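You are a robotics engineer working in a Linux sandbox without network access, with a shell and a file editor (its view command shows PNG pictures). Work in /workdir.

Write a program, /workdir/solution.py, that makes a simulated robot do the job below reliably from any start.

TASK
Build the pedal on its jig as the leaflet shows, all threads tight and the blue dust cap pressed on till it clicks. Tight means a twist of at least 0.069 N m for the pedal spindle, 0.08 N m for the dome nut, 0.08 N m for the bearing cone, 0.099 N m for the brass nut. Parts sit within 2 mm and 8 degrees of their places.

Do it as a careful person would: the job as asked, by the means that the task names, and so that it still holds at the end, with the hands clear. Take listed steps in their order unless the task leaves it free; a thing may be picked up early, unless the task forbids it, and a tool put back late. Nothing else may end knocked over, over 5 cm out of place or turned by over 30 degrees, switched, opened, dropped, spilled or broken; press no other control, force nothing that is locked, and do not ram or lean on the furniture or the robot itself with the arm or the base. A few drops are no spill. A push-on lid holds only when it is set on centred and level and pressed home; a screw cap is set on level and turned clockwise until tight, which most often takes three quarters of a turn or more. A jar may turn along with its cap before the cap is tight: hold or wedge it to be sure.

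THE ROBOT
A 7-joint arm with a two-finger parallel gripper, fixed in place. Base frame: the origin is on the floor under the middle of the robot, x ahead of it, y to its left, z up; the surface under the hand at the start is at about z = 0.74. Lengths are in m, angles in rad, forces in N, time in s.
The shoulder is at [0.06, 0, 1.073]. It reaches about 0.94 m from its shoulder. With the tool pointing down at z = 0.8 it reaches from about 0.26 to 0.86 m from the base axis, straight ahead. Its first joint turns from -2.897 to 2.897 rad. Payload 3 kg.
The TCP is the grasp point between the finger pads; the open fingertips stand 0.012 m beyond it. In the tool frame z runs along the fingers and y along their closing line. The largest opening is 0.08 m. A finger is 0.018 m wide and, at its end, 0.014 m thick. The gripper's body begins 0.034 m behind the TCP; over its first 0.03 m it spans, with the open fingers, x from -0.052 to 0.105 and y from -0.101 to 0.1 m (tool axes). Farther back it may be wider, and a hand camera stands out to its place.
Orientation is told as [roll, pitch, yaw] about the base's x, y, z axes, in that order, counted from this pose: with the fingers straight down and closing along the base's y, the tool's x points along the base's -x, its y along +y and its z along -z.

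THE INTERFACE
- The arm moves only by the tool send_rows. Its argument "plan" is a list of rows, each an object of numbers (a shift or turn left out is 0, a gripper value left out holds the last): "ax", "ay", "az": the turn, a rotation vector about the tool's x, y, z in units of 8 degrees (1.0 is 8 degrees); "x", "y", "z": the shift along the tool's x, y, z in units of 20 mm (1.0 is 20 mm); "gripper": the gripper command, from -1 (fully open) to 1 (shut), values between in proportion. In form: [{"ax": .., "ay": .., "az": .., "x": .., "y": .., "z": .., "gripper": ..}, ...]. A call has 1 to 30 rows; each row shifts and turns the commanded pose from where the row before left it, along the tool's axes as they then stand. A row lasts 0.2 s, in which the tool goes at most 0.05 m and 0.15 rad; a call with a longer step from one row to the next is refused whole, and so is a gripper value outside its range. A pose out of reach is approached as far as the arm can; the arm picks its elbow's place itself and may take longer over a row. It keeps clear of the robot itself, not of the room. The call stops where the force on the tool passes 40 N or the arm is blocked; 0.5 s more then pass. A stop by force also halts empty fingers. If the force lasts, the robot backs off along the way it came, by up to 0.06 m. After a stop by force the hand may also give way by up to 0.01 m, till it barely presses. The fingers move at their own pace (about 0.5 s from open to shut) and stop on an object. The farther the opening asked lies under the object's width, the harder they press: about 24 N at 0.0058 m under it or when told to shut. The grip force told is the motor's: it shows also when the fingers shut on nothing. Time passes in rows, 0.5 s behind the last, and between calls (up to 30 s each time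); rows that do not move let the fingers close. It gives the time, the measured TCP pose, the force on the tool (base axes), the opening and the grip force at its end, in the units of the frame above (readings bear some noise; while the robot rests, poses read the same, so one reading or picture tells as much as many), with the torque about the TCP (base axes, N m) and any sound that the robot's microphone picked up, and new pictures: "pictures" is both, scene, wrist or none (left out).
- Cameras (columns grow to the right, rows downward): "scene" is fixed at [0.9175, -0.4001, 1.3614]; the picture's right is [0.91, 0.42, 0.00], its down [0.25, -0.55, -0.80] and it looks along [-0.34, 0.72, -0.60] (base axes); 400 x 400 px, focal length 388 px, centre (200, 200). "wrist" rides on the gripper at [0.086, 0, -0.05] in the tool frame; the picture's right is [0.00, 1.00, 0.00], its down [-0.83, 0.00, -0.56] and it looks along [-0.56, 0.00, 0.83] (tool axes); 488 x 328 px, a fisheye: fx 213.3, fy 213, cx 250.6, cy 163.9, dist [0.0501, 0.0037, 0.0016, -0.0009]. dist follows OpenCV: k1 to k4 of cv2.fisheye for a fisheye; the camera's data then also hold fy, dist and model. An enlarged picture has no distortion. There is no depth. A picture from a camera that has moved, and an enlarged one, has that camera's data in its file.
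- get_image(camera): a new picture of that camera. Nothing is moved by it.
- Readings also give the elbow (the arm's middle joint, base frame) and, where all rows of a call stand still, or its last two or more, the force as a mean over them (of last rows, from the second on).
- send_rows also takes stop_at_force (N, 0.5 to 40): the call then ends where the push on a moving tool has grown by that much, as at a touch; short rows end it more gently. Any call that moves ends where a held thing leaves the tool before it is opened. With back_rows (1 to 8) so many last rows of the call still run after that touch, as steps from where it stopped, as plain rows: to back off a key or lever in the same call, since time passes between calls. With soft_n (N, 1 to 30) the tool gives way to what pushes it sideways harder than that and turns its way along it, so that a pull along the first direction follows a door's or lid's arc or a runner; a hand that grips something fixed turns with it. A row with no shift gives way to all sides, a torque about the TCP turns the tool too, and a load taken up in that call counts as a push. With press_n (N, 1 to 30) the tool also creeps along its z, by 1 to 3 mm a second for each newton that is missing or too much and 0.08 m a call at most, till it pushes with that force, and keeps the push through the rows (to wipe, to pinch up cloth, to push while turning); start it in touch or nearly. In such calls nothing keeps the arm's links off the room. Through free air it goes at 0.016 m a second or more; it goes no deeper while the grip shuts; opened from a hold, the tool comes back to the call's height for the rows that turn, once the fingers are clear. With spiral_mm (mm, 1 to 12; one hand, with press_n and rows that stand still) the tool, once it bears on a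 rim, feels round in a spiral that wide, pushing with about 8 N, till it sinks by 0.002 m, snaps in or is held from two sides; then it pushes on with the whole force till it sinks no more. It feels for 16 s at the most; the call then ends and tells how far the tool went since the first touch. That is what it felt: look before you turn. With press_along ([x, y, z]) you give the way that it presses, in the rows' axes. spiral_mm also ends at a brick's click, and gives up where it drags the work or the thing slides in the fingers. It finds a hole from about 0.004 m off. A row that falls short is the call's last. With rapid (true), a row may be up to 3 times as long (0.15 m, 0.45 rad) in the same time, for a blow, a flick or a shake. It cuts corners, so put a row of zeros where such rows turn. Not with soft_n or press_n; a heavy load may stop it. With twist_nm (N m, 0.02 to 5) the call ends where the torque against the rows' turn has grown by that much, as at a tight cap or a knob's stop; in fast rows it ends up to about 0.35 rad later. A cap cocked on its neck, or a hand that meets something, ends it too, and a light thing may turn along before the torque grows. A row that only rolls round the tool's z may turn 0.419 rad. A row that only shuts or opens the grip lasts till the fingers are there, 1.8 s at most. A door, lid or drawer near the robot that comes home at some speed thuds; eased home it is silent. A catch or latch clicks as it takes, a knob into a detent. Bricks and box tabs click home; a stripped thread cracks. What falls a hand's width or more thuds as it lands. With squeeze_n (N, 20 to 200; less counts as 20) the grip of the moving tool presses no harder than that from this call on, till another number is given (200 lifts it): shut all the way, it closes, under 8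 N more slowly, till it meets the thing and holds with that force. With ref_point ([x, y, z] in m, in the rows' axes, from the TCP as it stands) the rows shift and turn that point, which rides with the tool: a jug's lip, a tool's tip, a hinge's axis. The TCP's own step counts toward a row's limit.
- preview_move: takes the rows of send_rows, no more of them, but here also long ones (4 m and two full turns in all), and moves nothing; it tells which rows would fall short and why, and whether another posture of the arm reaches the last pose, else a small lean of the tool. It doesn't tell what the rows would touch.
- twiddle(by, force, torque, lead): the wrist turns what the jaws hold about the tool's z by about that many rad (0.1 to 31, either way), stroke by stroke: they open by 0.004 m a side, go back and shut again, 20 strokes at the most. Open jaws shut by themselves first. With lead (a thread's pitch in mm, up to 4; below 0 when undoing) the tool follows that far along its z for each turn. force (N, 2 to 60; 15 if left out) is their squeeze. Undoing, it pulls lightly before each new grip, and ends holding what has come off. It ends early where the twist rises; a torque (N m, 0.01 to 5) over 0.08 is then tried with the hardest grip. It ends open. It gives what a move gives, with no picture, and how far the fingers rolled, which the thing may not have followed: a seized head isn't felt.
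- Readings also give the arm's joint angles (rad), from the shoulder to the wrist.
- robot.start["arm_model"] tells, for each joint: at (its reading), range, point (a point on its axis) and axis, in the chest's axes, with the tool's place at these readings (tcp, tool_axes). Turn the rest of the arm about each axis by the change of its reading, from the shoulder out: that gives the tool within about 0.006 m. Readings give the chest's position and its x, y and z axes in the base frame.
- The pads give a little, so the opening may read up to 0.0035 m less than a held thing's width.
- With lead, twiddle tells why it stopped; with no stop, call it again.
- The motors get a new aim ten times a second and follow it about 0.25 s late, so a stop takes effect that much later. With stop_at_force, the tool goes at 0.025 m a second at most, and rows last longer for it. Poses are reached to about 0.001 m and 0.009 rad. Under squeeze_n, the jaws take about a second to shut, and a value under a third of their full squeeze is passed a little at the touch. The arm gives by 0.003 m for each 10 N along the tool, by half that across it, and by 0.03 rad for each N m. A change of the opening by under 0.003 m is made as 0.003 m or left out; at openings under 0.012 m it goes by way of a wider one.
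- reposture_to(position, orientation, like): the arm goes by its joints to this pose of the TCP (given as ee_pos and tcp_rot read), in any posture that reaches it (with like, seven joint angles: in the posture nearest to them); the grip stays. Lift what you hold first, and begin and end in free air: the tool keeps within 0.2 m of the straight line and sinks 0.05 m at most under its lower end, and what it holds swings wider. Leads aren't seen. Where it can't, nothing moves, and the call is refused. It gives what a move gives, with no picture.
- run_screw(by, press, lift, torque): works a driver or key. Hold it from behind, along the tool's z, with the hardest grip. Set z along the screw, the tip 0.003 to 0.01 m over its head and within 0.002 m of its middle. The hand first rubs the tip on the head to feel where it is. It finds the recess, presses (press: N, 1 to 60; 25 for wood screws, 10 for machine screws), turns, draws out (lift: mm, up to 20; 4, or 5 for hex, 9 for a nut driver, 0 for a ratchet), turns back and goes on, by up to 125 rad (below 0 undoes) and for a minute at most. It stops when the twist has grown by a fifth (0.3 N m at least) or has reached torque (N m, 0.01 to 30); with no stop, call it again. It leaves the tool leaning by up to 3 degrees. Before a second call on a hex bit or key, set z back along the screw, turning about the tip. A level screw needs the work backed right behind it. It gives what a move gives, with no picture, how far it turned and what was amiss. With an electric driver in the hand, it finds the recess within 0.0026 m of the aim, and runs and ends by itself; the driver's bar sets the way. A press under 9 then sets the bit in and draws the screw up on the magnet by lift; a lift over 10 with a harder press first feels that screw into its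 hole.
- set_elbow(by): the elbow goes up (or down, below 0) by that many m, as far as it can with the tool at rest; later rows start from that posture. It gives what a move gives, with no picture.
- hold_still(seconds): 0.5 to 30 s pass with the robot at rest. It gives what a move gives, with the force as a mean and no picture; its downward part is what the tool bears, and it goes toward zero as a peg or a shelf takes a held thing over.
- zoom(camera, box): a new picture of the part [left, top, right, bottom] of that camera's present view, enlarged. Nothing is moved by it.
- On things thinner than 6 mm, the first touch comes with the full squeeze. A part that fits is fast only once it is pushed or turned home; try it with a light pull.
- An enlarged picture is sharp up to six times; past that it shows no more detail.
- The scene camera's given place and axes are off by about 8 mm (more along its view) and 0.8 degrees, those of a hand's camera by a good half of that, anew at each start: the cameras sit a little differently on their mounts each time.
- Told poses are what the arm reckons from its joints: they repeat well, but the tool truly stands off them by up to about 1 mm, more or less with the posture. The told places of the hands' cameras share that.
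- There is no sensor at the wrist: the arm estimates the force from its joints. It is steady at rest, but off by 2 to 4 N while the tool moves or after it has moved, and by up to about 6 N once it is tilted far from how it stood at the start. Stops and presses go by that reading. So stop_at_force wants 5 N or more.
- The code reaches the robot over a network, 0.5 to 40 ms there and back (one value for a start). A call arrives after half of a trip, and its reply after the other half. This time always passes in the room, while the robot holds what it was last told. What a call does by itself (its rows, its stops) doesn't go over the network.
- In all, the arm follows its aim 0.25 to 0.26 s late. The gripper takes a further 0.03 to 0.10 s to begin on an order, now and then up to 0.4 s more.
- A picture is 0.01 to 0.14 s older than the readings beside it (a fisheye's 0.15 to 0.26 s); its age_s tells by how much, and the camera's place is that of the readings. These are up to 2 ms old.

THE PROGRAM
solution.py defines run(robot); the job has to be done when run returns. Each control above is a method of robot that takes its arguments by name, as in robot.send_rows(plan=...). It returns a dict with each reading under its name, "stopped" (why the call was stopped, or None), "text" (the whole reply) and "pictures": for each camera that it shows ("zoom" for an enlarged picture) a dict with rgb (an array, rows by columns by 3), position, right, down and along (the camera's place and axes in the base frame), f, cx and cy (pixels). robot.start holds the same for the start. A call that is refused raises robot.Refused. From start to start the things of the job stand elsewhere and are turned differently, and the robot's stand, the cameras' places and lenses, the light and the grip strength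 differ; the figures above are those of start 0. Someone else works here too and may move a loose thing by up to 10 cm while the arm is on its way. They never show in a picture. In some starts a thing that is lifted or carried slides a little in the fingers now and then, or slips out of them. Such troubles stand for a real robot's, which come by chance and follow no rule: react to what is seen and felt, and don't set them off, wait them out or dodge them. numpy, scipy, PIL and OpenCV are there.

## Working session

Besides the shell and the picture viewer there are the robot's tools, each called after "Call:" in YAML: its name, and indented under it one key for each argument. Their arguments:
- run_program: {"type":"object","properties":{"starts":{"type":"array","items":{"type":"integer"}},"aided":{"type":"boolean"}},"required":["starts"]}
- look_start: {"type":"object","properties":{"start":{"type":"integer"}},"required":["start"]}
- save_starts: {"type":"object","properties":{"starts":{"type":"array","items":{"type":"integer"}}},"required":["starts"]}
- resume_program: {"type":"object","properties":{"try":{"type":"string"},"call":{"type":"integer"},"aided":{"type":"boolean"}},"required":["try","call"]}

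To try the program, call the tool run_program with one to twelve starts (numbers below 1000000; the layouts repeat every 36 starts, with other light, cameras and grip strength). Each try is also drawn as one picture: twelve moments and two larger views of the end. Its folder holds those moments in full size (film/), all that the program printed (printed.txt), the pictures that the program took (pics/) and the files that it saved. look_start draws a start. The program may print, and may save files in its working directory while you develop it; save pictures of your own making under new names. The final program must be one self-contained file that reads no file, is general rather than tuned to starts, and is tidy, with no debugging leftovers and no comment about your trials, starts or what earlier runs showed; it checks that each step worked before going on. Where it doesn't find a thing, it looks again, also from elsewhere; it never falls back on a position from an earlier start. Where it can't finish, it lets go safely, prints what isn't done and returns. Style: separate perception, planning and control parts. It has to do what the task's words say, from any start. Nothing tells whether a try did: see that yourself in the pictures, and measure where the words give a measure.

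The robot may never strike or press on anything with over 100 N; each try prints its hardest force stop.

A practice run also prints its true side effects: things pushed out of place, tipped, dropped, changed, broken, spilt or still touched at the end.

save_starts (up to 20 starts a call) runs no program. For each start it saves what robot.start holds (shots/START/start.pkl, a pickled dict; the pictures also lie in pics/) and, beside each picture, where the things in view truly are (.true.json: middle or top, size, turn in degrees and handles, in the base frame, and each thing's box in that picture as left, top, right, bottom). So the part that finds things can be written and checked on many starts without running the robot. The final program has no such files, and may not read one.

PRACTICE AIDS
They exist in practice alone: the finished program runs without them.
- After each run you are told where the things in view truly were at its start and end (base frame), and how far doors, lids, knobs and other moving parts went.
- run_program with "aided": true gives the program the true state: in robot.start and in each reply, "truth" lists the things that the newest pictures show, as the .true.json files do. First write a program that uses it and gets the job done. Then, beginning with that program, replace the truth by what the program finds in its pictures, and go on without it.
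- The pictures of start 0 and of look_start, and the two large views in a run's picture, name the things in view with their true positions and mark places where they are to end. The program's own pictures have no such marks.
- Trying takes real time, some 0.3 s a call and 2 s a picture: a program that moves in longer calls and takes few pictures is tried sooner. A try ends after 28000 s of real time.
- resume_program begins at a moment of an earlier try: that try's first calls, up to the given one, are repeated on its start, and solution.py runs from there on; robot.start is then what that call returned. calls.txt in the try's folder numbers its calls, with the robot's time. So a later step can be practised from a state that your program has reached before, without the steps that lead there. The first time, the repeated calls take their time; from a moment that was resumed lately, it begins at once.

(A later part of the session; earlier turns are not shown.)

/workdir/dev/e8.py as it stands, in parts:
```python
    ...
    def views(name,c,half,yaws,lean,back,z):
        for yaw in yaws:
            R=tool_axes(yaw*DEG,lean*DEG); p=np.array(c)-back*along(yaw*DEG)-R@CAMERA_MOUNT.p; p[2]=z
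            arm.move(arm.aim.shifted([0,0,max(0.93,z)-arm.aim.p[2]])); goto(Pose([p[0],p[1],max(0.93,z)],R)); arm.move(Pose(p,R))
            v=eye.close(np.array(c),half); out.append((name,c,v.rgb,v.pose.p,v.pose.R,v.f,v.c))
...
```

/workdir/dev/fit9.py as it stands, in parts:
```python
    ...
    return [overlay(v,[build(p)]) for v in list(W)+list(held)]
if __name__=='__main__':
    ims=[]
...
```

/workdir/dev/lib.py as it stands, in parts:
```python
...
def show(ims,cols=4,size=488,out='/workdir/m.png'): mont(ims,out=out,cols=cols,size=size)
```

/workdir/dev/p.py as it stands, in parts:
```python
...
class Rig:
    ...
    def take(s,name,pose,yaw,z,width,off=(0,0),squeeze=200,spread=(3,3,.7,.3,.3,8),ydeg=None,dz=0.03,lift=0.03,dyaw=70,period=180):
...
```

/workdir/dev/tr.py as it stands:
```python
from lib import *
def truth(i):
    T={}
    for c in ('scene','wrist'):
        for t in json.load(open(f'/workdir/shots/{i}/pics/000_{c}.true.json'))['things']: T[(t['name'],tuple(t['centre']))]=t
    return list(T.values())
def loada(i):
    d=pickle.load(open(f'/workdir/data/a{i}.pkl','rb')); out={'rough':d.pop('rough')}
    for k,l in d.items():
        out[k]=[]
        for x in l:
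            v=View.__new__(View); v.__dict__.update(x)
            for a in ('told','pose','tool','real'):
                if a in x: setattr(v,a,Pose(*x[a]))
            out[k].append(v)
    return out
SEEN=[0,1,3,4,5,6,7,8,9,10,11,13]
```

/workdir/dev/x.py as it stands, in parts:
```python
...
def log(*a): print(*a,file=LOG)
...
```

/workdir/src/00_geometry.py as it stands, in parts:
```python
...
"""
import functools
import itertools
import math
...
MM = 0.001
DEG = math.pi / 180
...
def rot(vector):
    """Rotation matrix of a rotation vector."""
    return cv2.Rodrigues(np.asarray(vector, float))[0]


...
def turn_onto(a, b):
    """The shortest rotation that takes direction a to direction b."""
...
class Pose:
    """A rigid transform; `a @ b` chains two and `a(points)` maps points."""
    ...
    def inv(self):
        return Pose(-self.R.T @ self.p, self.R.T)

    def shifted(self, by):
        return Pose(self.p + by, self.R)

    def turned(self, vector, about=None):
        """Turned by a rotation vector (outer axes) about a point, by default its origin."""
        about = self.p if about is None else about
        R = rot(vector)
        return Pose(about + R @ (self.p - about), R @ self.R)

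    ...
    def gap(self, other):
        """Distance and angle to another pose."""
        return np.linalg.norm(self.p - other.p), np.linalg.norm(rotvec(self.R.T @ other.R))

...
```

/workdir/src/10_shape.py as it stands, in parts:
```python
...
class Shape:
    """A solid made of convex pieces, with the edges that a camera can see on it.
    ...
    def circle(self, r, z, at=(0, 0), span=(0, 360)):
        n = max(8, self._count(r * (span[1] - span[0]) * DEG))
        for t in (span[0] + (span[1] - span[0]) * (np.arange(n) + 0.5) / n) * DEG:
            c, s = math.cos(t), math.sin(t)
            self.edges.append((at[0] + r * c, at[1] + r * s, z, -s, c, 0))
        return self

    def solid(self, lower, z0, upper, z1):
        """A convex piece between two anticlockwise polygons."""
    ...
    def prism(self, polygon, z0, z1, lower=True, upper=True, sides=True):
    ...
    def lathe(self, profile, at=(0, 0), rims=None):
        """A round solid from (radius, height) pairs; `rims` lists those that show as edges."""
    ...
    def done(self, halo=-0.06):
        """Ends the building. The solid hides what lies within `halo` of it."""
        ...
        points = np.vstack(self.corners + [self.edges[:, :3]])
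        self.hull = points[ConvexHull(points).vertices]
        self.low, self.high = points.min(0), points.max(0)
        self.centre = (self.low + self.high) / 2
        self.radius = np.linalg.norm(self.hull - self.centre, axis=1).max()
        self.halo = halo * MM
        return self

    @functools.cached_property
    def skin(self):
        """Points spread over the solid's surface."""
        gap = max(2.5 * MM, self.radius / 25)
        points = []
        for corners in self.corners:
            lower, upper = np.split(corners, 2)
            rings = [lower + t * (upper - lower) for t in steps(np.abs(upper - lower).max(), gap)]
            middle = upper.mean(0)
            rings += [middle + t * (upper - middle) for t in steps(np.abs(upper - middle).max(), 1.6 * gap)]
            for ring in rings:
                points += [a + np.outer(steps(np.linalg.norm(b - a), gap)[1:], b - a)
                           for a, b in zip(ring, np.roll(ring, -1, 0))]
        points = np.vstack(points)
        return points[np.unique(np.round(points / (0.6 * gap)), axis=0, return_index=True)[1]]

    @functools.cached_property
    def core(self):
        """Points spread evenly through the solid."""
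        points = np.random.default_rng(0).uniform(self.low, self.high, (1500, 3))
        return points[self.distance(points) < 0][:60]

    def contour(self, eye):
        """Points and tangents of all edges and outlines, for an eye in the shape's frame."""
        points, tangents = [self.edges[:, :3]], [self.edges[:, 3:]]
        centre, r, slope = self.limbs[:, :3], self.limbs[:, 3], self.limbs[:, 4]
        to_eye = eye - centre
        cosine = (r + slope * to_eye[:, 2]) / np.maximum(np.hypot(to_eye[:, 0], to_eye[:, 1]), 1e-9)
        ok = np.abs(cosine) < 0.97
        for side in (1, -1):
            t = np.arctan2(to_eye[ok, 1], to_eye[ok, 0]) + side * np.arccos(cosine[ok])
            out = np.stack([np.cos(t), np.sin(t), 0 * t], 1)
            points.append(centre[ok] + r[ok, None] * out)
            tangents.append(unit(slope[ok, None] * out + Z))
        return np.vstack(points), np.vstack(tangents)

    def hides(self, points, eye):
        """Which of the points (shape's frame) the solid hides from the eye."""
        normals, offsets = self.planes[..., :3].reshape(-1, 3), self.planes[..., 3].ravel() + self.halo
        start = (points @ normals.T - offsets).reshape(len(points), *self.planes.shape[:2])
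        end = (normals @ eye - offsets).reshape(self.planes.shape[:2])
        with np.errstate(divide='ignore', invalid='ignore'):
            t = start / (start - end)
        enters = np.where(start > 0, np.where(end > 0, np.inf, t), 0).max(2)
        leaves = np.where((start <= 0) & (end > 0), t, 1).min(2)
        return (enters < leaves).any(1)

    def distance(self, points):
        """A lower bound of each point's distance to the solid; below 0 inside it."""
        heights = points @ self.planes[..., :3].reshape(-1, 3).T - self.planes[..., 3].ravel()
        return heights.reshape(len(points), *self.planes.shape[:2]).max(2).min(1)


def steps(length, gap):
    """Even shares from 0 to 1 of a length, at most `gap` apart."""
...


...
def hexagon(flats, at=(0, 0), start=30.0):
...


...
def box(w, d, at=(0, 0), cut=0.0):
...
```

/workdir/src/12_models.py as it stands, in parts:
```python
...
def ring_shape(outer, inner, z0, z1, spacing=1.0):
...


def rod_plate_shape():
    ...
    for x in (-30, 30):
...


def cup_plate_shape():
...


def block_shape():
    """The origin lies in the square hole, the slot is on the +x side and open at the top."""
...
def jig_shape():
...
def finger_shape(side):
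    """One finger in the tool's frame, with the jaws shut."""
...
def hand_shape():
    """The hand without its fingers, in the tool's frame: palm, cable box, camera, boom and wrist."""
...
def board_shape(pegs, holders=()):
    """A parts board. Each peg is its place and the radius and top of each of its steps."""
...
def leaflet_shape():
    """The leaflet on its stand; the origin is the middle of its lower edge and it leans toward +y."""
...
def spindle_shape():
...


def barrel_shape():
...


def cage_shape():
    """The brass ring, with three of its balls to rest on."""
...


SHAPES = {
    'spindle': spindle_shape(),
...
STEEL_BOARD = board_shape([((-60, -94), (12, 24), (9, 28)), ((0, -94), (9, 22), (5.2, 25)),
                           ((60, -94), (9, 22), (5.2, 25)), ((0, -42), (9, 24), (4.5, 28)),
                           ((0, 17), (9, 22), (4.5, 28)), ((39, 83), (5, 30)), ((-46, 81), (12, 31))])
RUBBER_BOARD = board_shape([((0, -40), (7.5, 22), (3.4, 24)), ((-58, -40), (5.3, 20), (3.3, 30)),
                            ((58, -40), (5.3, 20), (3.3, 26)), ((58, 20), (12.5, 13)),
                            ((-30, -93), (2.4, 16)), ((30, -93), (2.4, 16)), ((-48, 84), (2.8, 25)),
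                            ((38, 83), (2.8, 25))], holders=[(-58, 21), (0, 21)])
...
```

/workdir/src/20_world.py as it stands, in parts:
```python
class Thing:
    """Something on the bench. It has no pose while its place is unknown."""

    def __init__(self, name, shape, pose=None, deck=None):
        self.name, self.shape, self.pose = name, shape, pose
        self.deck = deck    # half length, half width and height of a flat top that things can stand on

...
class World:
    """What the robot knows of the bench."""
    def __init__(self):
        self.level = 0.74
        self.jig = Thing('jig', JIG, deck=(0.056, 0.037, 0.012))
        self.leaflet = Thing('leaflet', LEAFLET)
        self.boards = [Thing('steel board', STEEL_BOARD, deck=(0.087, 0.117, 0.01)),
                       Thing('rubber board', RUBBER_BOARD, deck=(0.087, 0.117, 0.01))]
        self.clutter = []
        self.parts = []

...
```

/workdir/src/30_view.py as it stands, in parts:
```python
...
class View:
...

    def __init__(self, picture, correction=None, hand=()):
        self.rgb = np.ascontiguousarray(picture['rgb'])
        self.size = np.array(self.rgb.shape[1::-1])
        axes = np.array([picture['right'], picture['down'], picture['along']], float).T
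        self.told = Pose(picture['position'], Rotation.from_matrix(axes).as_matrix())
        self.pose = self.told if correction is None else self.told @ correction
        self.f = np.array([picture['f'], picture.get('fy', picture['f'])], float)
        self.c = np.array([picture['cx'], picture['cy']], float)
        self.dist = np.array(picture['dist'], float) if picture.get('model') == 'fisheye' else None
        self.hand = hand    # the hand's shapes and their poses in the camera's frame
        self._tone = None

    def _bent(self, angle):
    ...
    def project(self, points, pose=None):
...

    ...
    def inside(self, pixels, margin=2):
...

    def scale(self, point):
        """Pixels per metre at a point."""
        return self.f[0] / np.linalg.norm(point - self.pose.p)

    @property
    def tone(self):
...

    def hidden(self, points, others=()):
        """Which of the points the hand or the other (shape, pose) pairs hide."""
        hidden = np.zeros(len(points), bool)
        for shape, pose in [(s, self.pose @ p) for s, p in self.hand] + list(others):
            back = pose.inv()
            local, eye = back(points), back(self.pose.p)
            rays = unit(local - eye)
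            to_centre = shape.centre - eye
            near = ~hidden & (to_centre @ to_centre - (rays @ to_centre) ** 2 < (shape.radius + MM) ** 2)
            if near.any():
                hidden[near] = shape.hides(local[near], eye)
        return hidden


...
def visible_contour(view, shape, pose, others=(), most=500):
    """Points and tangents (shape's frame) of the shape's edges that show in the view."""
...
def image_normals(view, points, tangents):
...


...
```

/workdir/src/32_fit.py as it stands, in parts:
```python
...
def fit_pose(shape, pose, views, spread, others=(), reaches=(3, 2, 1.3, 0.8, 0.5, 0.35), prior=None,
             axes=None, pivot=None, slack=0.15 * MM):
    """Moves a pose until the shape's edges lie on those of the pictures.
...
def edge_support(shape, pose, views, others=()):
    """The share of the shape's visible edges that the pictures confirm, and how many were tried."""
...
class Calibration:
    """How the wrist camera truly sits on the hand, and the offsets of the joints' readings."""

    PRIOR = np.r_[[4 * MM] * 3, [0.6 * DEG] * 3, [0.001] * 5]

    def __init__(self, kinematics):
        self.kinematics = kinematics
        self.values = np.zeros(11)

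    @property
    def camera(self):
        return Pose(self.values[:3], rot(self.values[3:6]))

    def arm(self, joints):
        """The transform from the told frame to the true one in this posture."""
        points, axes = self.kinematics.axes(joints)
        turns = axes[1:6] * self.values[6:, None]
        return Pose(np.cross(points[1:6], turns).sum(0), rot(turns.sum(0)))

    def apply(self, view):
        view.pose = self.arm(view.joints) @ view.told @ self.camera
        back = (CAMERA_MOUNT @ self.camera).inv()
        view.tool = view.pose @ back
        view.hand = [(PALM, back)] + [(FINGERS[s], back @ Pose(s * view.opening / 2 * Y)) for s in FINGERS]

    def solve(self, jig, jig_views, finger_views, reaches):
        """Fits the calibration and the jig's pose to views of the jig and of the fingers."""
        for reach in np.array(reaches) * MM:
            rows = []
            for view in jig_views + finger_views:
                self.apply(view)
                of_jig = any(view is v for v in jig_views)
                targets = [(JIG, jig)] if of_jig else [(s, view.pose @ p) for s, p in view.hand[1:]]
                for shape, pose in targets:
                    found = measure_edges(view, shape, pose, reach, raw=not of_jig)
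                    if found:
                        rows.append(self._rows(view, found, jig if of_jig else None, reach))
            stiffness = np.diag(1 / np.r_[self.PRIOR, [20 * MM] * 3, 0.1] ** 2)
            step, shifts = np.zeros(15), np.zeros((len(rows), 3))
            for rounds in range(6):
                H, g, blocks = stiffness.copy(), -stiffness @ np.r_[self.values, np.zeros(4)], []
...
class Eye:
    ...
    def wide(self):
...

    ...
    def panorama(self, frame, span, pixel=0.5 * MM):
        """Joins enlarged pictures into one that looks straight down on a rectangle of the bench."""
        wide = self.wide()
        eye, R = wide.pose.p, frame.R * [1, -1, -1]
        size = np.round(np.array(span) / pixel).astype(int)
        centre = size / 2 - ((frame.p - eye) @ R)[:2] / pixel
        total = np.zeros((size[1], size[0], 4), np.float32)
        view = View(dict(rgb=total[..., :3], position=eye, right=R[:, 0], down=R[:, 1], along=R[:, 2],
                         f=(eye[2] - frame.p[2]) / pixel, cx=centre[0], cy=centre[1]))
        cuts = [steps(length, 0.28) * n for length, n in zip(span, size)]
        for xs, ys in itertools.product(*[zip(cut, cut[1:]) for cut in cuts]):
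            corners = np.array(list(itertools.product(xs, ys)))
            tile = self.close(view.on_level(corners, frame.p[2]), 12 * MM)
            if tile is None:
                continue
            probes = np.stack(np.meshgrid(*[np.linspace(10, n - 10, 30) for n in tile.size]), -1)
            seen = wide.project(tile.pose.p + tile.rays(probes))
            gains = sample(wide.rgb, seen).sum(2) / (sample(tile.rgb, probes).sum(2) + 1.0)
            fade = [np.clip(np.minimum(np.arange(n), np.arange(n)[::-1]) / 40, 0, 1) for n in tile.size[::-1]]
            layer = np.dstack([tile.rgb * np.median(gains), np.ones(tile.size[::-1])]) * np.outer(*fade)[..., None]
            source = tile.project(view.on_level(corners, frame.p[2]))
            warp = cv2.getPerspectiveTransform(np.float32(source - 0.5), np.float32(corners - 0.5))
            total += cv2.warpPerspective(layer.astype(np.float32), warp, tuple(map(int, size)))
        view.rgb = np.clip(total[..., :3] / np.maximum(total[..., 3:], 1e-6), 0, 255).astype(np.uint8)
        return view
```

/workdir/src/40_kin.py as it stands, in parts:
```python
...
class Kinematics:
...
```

View /workdir/m.png

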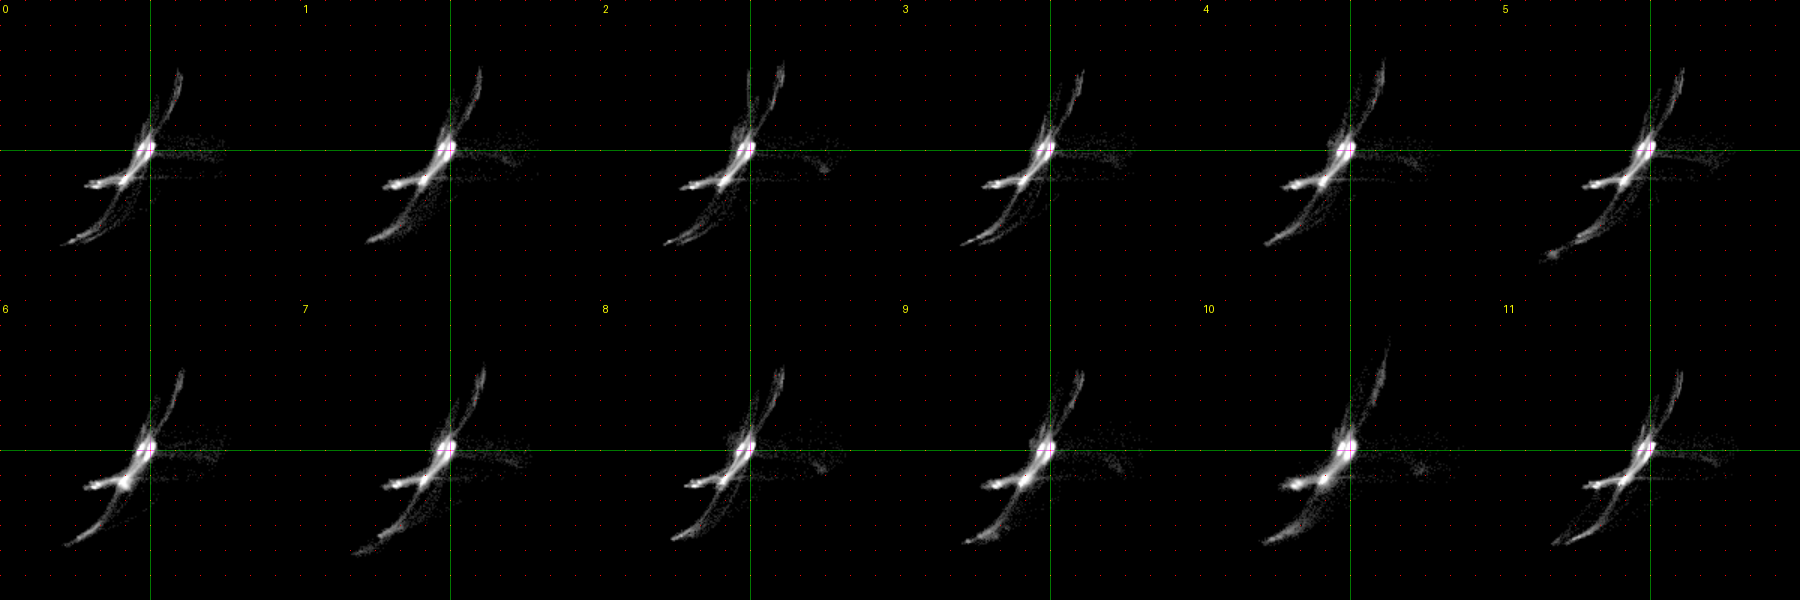

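```bash
cd /workdir; cat > src/14_kinds.py <<'E'

UNSEEN, WOOD, BOARD, METAL, BLACK, TEAL, BLUE, RED, AMBER, BRASS = range(10)


@dataclass
class Kind:
    """What there is to know about a sort of thing in order to find it and to take it."""

    shape: Shape
    colour: int
    period: float = 0       # degrees about its axis after which it looks the same; 0 if it is round
    rests: tuple = ()       # directions, other than its axis, that point up when it lies still
    pinches: tuple = ()     # heading of the closing line (None: any), width and contact points; best first
    reversible: bool = False    # whether it works either way up

    def orientations(self, step):
        """Its attitudes on a level surface, about `step` apart."""
        for up in (Z, *self.rests):
            on_end = abs(up[2]) == 1
            period = self.period * DEG if on_end else 2 * math.pi
            for share in steps(period, step)[1:]:
                yield rot(share * period * Z) @ turn_onto(up, Z)

    def twins(self):
        """The turns that leave it looking the same, but for the many of a round thing."""
        turns = [rot(angle * DEG * Z) for angle in range(0, 360, self.period or 360)]
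        poses = [Pose(R=R) for R in turns]
        return poses + [pose.turned(math.pi * X, self.shape.centre) for pose in poses if self.reversible]


OVER, SIDE = (0, 0, -1), (1, 0, 0)
KINDS = {
    'spindle': Kind(spindle_shape(), BLACK, 0, [(1, 0, -0.09)], [(None, 10.8, [(0, 0, 99)])]),
    'seal': Kind(ring_shape(14.1, 10.1, 0, 4.5).done(), RED, 0, [], [(None, 28.2, [(0, 0, 2.2)])], True),
    'cage': Kind(cage_shape(), BRASS, 0, [], [(None, 21.6, [(0, 0, 2)])], True),
    'rod plate': Kind(rod_plate_shape(), METAL, 180, [(0, 0.98, -0.18), (0.98, 0, -0.19)],
                      [(0, 65.8, [(0, 0, 70)])]),
    'barrel': Kind(barrel_shape(), METAL, 0, [SIDE], [(None, 17, [(0, 0, 63)])], True),
    'block': Kind(block_shape(), BLACK, 360, [OVER, SIDE, (-1, 0, 0), (0, 1, 0), (0, -1, 0)],
                  [(90, 25.4, [(3, 0, 62)])]),
    'reflector': Kind(Shape().prism(box(3.7, 15.6), 0, 57.9).done(), AMBER, 180, [SIDE],
                      [(90, 15.6, [(0, 0, 54)])], True),
    'cup plate': Kind(cup_plate_shape(), METAL, 180, [OVER], [(90, 34, [(0, 0, 1.5)])]),
    'dome nut': Kind(dome_nut_shape(), METAL, 60, [OVER, SIDE], [(0, 11, [(0, 0, 4.5)])]),
    'cone': Kind(cone_shape(), BLACK, 60, [OVER, (0.96, 0, -0.29)], [(0, 15, [(0, 0, 9)])]),
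    'washer': Kind(ring_shape(9, 4.8, 0, 2).done(), METAL, 0, [], [(None, 18, [(0, 0, 1.2)])], True),
    'brass nut': Kind(Shape(1.0).prism(hexagon(13), 0, 7).circle(4.1, 7).circle(4.1, 0).done(), BRASS, 60,
                      [SIDE], [(0, 13, [(0, 0, 4)])], True),
    'cap': Kind(Shape().lathe([(15.5, 0), (15.5, 24.1), (12, 28.1)]).circle(13.4, 0).done(), BLUE, 0,
                [OVER, SIDE], [(None, 31, [(0, 0, 17)])]),
}
JIG = Kind(jig_shape(), TEAL, 360)
LEAFLET = Kind(leaflet_shape(), METAL, 360)

# What each board carries when it is stocked: the part and the place of its foot (mm).
STOCK = ([('seal', -60, -94, 24), ('cage', 0, -94, 22), ('cage', 60, -94, 22), ('cup plate', 0, -42, 24),
          ('barrel', 39, 83, 10), ('spindle', -46, 81, 12)],
         [('washer', 0, -40, 22), ('cone', -58, -40, 20), ('brass nut', 58, -40, 20),
          ('reflector', -58, 21, 10), ('reflector', 0, 21, 10)])
BOARDS = (Kind(board_shape([((-60, -94), (12, 24), (9, 28)), ((0, -94), (9, 22), (5.2, 25)),
                            ((60, -94), (9, 22), (5.2, 25)), ((0, -42), (9, 24), (4.5, 28)),
                            ((0, 17), (9, 22), (4.5, 28)), ((39, 83), (5, 30)), ((-46, 81), (12, 31))]), BOARD, 360),
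          Kind(board_shape([((0, -40), (7.5, 22), (3.4, 24)), ((-58, -40), (5.3, 20), (3.3, 30)),
                            ((58, -40), (5.3, 20), (3.3, 26)), ((58, 20), (12.5, 13)), ((-30, -93), (2.4, 16)),
                            ((30, -93), (2.4, 16)), ((-48, 84), (2.8, 25)), ((38, 83), (2.8, 25))],
                           holders=[(-58, 21), (0, 21)]), BOARD, 360))

FINGERS = {side: finger_shape(side) for side in (1, -1)}
PALM = Shape().solid(box(56, 202), -100, box(50, 202), -34).done(halo=0)
HAND = hand_shape()
CAMERA_MOUNT = Pose(np.array([87.55, 0.61, -51.0]) * MM, rot([-0.46816, -0.46731, 1.51953]))

E
python3 - <<'E'
p='/workdir/src/12_models.py'; s=open(p).read()
s=s[:s.index("SHAPES = {")]+'''def dome_nut_shape():
    shape = Shape(0.7).prism(hexagon(11), 0, 8).circle(3.05, 0)
    return shape.lathe([(5.45, 8), (4.65, 10.2), (3.55, 12)], rims=[0, 2]).done()


def cone_shape():
    shape = Shape(1.0).lathe([(7, 0), (9.75, 2), (9.75, 4.5)]).prism(hexagon(15), 4.5, 12)
    return shape.circle(4.1, 12).circle(4.1, 0).done()

'''
open(p,'w').write(s)
p='/workdir/src/32_fit.py'; s=open(p).read()
s=s.replace("[(JIG, jig)]","[(JIG.shape, jig)]")
s=s.replace('''        view.pose = self.arm(view.joints) @ view.told @ self.camera
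        back = (CAMERA_MOUNT @ self.camera).inv()
        view.tool = view.pose @ back
''','''        view.pose = self.arm(view.joints) @ view.told @ self.camera @ view.swivel
        back = (CAMERA_MOUNT @ self.camera @ view.swivel).inv()
        view.tool = view.pose @ back
''')
s=s.replace('''        view.rgb = np.clip(total[..., :3] / np.maximum(total[..., 3:], 1e-6), 0, 255).astype(np.uint8)
''','''        view.rgb = np.clip(total[..., :3] / np.maximum(total[..., 3:], 1e-6), 0, 255).astype(np.uint8)
        view.told, view.joints, view.opening = wide.told, wide.joints, wide.opening
        view.swivel = wide.pose.inv() @ view.pose
        self.calibration.apply(view)
''')
open(p,'w').write(s)
p='/workdir/src/30_view.py'; s=open(p).read()
s=s.replace("def __init__(self, picture, correction=None, hand=()):","def __init__(self, picture):")
s=s.replace("        self.pose = self.told if correction is None else self.told @ correction\n","        self.pose = self.told\n        self.swivel = Pose()    # from the real camera to this picture's\n")
s=s.replace("        self.hand = hand    # the hand's shapes and their poses in the camera's frame\n        self._tone = None\n","        self.hand = []          # the hand's shapes and their poses in the camera's frame\n")
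i=s.index("    @property\n    def tone"); j=s.index("    def hidden(")
s=s[:i]+'''    @functools.cached_property
    def tone(self):
        """Brightness and two colour differences on a logarithmic scale."""
        r, g, b = cv2.split(cv2.log(cv2.GaussianBlur(self.rgb.astype(np.float32), (0, 0), 0.7) + 14))
        return cv2.merge([(r + g + b) / 3, r - b, 1.2 * (g - (r + b) / 2)])

    @functools.cached_property
    def colours(self):
        """The colour class of each pixel, judged against the bench's wood."""
        r, g, b = cv2.split(cv2.log(cv2.GaussianBlur(self.rgb.astype(np.float32), (0, 0), 1.0) + 6))
        light, red, blue = (r + g + b) / 3, r - g, b - g
        probes = np.stack([light[::5, ::5], red[::5, ::5], blue[::5, ::5]], -1).reshape(-1, 3)
        wood = probes[(probes[:, 1] > 0.08) & (probes[:, 2] < -0.15) & (probes[:, 2] > -0.6)]
        if len(wood) > 0.05 * len(probes):
            wood = np.median(wood[wood[:, 0] <= np.percentile(wood[:, 0], 60)], 0)
        else:
            wood = np.median(probes[:, 0]), 0.25, -0.3
        light, red, blue = light - wood[0], red - wood[1], blue - wood[2]
        classes = np.full(light.shape, WOOD, np.uint8)
        grey = blue - red > 0.27
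        for colour, where in ((BOARD, (light > 0.1) & (red < -0.03)), (METAL, grey),
                              (BLACK, (light < -0.95) | grey & (light < -0.45)), (TEAL, red < -0.35),
                              (BLUE, blue > 0.48), (BRASS, blue < -0.17), (AMBER, (blue < -0.25) & (red > 0.13)),
                              (RED, red + blue > 0.3), (UNSEEN, self.rgb.max(2) == 0)):
            classes[where] = colour
        return classes

    def crop(self, points, margin, pixel=0.0):
        """The part around the points, with pixels no finer than `pixel`; None if they are out of view."""
        points = np.atleast_2d(points)
        scale, pixels = self.scale(points.mean(0)), self.project(points)
        low = np.maximum(pixels.min(0) - margin * scale, 0).astype(int)
        high = np.minimum(pixels.max(0) + margin * scale, self.size).astype(int)
        size = ((high - low) / max(1, pixel * scale)).astype(int)
        if (size < 12).any():
            return None
        window, part = np.s_[low[1]:high[1], low[0]:high[0]], copy.copy(self)
        part.__dict__.pop('tone', None)
        part.rgb = cv2.resize(self.rgb[window], tuple(size), interpolation=cv2.INTER_AREA)
        part.colours = cv2.resize(self.colours[window], tuple(size), interpolation=cv2.INTER_NEAREST_EXACT)
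        part.size, part.f, part.c = size, self.f * size / (high - low), (self.c - low) * size / (high - low)
        return part

    def colour_at(self, points):
        pixels = self.project(points)
        column, row = np.moveaxis(np.clip(pixels, 0, self.size - 1).astype(int), -1, 0)
        ahead = (points - self.pose.p) @ self.pose.R[:, 2] > 0
        return np.where(self.inside(pixels) & ahead, self.colours[row, column], UNSEEN)

    def covered(self, solids, grow):
        """The pixels that the convex solids (arrays of corners) cover, widened by `grow` pixels."""
        mask = np.zeros(self.rgb.shape[:2], np.uint8)
        for corners in solids:
            pixels = np.clip(self.project(corners), -1e4, 1e4).astype(np.int32)
            cv2.fillConvexPoly(mask, cv2.convexHull(pixels), 1)
        return cv2.dilate(mask, np.ones((2 * grow + 1,) * 2, np.uint8)) > 0

'''+s[j:]
s=s.replace('''        """Pixels per metre at a point."""
        return self.f[0] / np.linalg.norm(point - self.pose.p)
''','''        """Pixels per metre at a point."""
        way = point - self.pose.p
        return self.f[0] / (np.linalg.norm(way) if self.dist is not None else max(way @ self.pose.R[:, 2], 0.02))
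''')
open(p,'w').write(s)
p='/workdir/src/00_geometry.py'; s=open(p).read()
s=s.replace("import functools\n","import copy\nimport functools\n"); open(p,'w').write(s)
p='/workdir/src/20_world.py'; s=open(p).read()
s=s.replace('''    def __init__(self, name, shape, pose=None, deck=None):
        self.name, self.shape, self.pose = name, shape, pose
''','''    def __init__(self, name, kind, pose=None, deck=None):
        self.name, self.kind, self.shape, self.pose = name, kind, kind.shape, pose
''').replace('''[Thing('steel board', STEEL_BOARD, deck=(0.087, 0.117, 0.01)),
                       Thing('rubber board', RUBBER_BOARD, deck=(0.087, 0.117, 0.01))]''','''[Thing('board', kind, deck=(0.087, 0.117, 0.01)) for kind in BOARDS]''')
open(p,'w').write(s)
E
cat > src/34_search.py <<'E'

class Matcher:
    """Scores rough poses of one kind of thing against the edges and colours of several views."""

    WAYS = 8

    def __init__(self, kind, views, centre, span, step, others=()):
        self.kind, self.step, self.others = kind, step, others
        self.maps = []
        around = centre + (kind.shape.radius + span) * np.array(list(itertools.product((-1, 1), (-1, 1), (0,))))
        around = np.vstack([around, centre + kind.shape.radius * Z])
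        for view in views:
            if view.inside(view.project(centre), -0.5 * span * view.scale(centre)):
                part = view.crop(around, 0.01, step / 3)
                if part is not None:
                    self.maps.append((part, self._cues(part, step * part.scale(centre))))

    def _cues(self, view, cell):
        """Nearness to an edge of each direction, and to the right colour."""
        dx, dy = (cv2.Sobel(view.tone, cv2.CV_32F, *order) / 8 for order in ((1, 0), (0, 1)))
        xx, xy, yy = (dx * dx).sum(2), (dx * dy).sum(2), (dy * dy).sum(2)
        slopes = [np.sqrt(np.abs(c * c * xx + 2 * c * s * xy + s * s * yy))
                  for c, s, _ in map(along, np.arange(self.WAYS) * math.pi / self.WAYS)]
        reach = np.ones((2 * max(1, round(cell / 3)) + 1,) * 2, np.uint8)
        cues = []
        for k, slope in enumerate(slopes):
            edge = np.clip((slope - 1.5 * slopes[k - self.WAYS // 2] - 0.008) / 0.035, 0, 1).astype(np.float32)
            near = cv2.GaussianBlur(cv2.dilate(edge, reach), (0, 0), cell / 3)
            cues.append(near - 0.6 * cv2.blur(near, (int(7 * cell) | 1,) * 2))
        cues.append(cv2.GaussianBlur(np.float32(view.colours == self.kind.colour), (0, 0), cell / 2))
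        return np.array(cues)

    def scores(self, pose, shifts):
        """The score of the pose under each of the shifts."""
        shape, total, weight = self.kind.shape, np.zeros(len(shifts)), 0
        centre = pose(shape.centre)
        for view, cues in self.maps:
            points, tangents = visible_contour(view, shape, pose, self.others, most=70)
            if len(points) < 8:
                continue
            pixels, normals = image_normals(view, pose(points), tangents @ pose.R.T)
            ways = np.round(np.arctan2(normals[:, 1], normals[:, 0]) / math.pi * self.WAYS).astype(int) % self.WAYS
            core = view.project(pose(shape.core[:20]))
            core = core[view.inside(core)]
            layers = np.r_[ways, np.full(len(core), self.WAYS)]
            shares = np.r_[np.ones(len(ways)), np.full(len(core), 0.35 * len(ways) / max(len(core), 1))]
            moved = np.round(view.project(centre + shifts) - view.project(centre)).astype(np.int32)
            pixels = np.vstack([pixels, core]).astype(np.int32)
            places = (layers * view.size[1] + pixels[:, 1]) * view.size[0] + pixels[:, 0]
            total += cues.take((moved[:, 1] * view.size[0] + moved[:, 0])[:, None] + places, mode='clip') @ shares
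            weight += len(ways)
        return total / (weight + 10)

    def best(self, pose, shifts):
        scores = self.scores(pose, shifts)
        return scores.max(), pose.shifted(shifts[scores.argmax()])

    def climb(self, score, pose, turn, level=False):
        """Turns and shifts a pose step by step while its score rises."""
        shifts = self.step * lattice(2, 2, 0 if level else 2) * 0.7
        axes = [Z] if level else [*pose.R.T[:2 if not self.kind.period else 3]]
        for _ in range(6):
            centre = pose(self.kind.shape.centre)
            tried = [pose] + [pose.turned(sign * turn * axis, centre) for axis in axes for sign in (1, -1)]
            gain, better = max((self.best(p, shifts) for p in tried), key=lambda found: found[0])
            if gain < score + 0.004:
                break
            score, pose = gain, better
        return score, pose


def lattice(*counts):
    return np.array(list(itertools.product(*[range(-n, n + 1) for n in counts])), float)


def likeness(kind, pose, views, others=()):
    """How well the views bear out that the thing has this pose: about 1 if they do, under 0.5 if not."""
    support, count = edge_support(kind.shape, pose, views, others)
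    core = pose(kind.shape.core)
    colours = np.concatenate([view.colour_at(core[~view.hidden(core, others)]) for view in views] + [[]])
    share = np.sum(colours == kind.colour) / (np.sum(colours != UNSEEN) + 5)
    return support * count / (count + 25) * (0.6 + 0.5 * min(1, share / (0.15 if kind.colour in (METAL, BRASS) else 0.6)))


def crops(views, kind, pose, margin=0.012):
    parts = [view.crop(pose(kind.shape.hull), margin) for view in views]
    return [part for part in parts if part is not None]


def search(kind, views, seed, span, world, others=(), orientations=None, level=False):
    """Looks for a thing around a seed. Gives its best poses with their likeness, best first.

    The seed is a point and the direction from which it was seen.
    """
    shape, (point, sight) = kind.shape, seed
    step = np.clip(shape.radius / 18, 0.8 * MM, 7 * MM)
    matcher = Matcher(kind, views, point, span, step, [] if shape.radius > 0.03 else others)
    n = math.ceil(span / step)
    floors = np.unique(np.round(world.floor(point + 0.6 * shape.radius * lattice(1, 1, 0)), 2))
    floors = [world.level] if level else floors if point[2] < world.level + 0.045 else [None]
    found = []
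    for R, floor in itertools.product(orientations or kind.orientations(1.7 * step / shape.radius), floors):
        height = point[2] if floor is None else floor - ((shape.hull - shape.centre) @ R[2]).min()
        centre = point + sight * (height - point[2]) / sight[2]
        found.append(matcher.best(Pose(centre - R @ shape.centre, R), step * lattice(n, n, 0)))
    found.sort(key=lambda item: -item[0])
    distinct = []
    for score, pose in found:
        if score > 0.75 * found[0][0] and not any(alike(kind, pose, other, 0.35) for _, other in distinct):
            distinct.append((score, pose))
            if len(distinct) == (2 if level else 5):
                break
    results = []
    for score, pose in distinct:
        _, pose = matcher.climb(score, pose, 1.7 * step / shape.radius, level)
        parts = crops(views, kind, pose)
        spread = (4, 4, 0.3, 0.05, 0.05, 5) if level else (4, 4, 4, 6, 6, 8)
        pose = fit_pose(shape, pose, parts, spread, others, np.array([1.2, 0.9, 0.6, 0.4]) * step / MM + 0.3)
        results.append((likeness(kind, pose, parts, others), pose))
    return sorted(results, key=lambda item: -item[0])


def alike(kind, a, b, angle):
    """Whether two poses show the thing in about the same place and attitude."""
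    if np.linalg.norm(a(kind.shape.centre) - b(kind.shape.centre)) > angle * kind.shape.radius + 2 * MM:
        return False
    if not kind.period:
        return max((a @ twin).R[:, 2] @ b.R[:, 2] for twin in kind.twins()) > math.cos(angle)
    return min((a @ twin).gap(b)[1] for twin in kind.twins()) < angle

E
cat > dev/s1.py <<'E'
from tr import *
def setup(i):
    d=loada(i); st=pickle.load(open(f'/workdir/shots/{i}/start.pkl','rb')); cal=Calibration(Kinematics(st))
    for k in ('pano','jig','fing','wide'):
        for v in d[k]:
            v.swivel=Pose()
            if k=='pano': v.swivel=v.real.inv()@v.pose; v.told=v.real; v.opening=0.08
            cal.apply(v)
    return d,cal
if __name__=='__main__':
  ims=[]
  for i in SEEN:
    d,cal=setup(i); w=World(); t=time.time(); v=d['pano'][0]
    r=search(JIG,[v],(d['rough']+0.02*Z,-Z),0.045,w,level=True); t1=time.time()-t
    jig=cal.solve(r[0][1],d['jig'],d['fing'],(5,4,3,2,1.5,1,.7,.5,.35,.3))
    print(i,[(round(s,2),round(p.yaw/DEG)) for s,p in r],r[0][1].p,'%.2f'%t1,'->',np.round(jig.p*1e3,1),round(jig.yaw/DEG,2),np.round(edge_support(JIG.shape,jig,d['jig'])[0],2),np.round(cal.values*1e3,1),'%.1f'%(time.time()-t))
    pickle.dump((cal.values,jig.p,jig.R),open(f'/workdir/data/c{i}.pkl','wb'))
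    pal=np.array([(0,0,0),(120,80,40),(220,190,120),(230,230,230),(50,50,50),(0,150,150),(0,0,255),(255,0,0),(255,130,0),(200,200,0)],np.uint8)
    if i in (0,5,7,10): ims.append(pal[d['pano'][2].colours])
  show(ims,2,900)
E
cd dev; python3 s1.py
```

```text
0 [(np.float64(0.49), -45), (np.float64(0.32), 16)] [0.652 0.277 0.74 ] 0.16 -> [647.1 278.8 739.5] -45.06 0.74 [-3.1 -0.3 -2.6  6.1 16.7  2.2  0.6 -0.1  0.1  0.3 -0.5] 0.4
1 [(np.float64(0.71), -45)] [0.646 0.348 0.74 ] 0.10 -> [647.3 349.9 740.1] -45.01 0.83 [ 0.3  0.5  1.2 -1.6  1.   4.8  0.1  0.3 -0.6  0.  -0.1] 0.4
3 [(np.float64(0.7), -45), (np.float64(0.45), 135)] [0.642 0.49  0.74 ] 0.12 -> [647.5 491.  740.2] -45.07 0.8 [-3.4  2.9  1.9 -1.5  0.   5.1 -0.3 -0.1 -0.9  0.6 -0.7] 0.4
4 [(np.float64(0.47), -45), (np.float64(0.47), -45)] [0.614 0.393 0.74 ] 0.12 -> [611.5 386.3 740.5] -44.93 0.73 [-3.5 -2.4 -2.7  8.1 -0.9 -0.5  0.  -0.2 -0.9  0.1 -0.7] 0.4
5 [(np.float64(0.65), -45), (np.float64(0.65), -45)] [0.644 0.421 0.74 ] 0.13 -> [646.2 422.3 740. ] -44.87 0.81 [-0.1  1.5  2.9  2.5 -1.5 -4.2 -0.4  0.3 -0.7  1.1 -0.6] 0.4
6 [(np.float64(0.42), -45), (np.float64(0.18), -67)] [0.647 0.28  0.74 ] 0.12 -> [646.5 279.2 739.8] -45.01 0.77 [-2.5 -2.4  6.4  0.3  6.4 -1.6  0.4  0.  -0.  -0.2  0.2] 0.4
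7 [(np.float64(0.6), 180), (np.float64(0.34), -129)] [0.541 0.242 0.74 ] 0.13 -> [539.6 244.7 740. ] 179.96 0.79 [ 3.7 -0.4 -2.3 -1.7 -0.5 -3.3  0.7 -0.1  0.4 -0.4 -0.6] 0.4
8 [(np.float64(0.44), -45)] [0.721 0.276 0.74 ] 0.11 -> [717.6 279.6 740. ] -44.91 0.77 [ 1.  -1.2  4.5  4.9  7.9  4.8  0.2 -0.  -0.  -0.1 -0.4] 0.4
9 [(np.float64(0.38), -44), (np.float64(0.38), -44)] [0.576 0.351 0.74 ] 0.13 -> [576.3 349.7 749.1] -44.73 0.73 [-1.5  1.8  3.8  0.3 -1.2 -2.5 -0.4 -0.6 -0.6 -1.   0.1] 0.4
10 [(np.float64(0.72), -45), (np.float64(0.48), 135)] [0.606 0.381 0.74 ] 0.12 -> [611.2 385.3 740.7] -44.84 0.44 [-0.1  5.1  3.2  0.2  5.6 -1.2 -0.5 -0.1 -0.4 -0.2 -0. ] 0.4
11 [(np.float64(0.68), -45)] [0.61  0.311 0.741] 0.15 -> [611.8 315.4 740.1] -44.93 0.81 [ 1.8 -0.3  3.7 -4.9  2.8 -1.6 -0.1  0.4 -0.7 -0.1 -0.6] 0.5
13 [(np.float64(0.57), -45), (np.float64(0.4), 135)] [0.571 0.418 0.74 ] 0.14 -> [576.6 420.9 740.1] -44.95 0.77 [-1.4  1.   4.4 -8.  -0.8  6.9 -0.   0.6 -0.6  0.4 -0.2] 0.4
```

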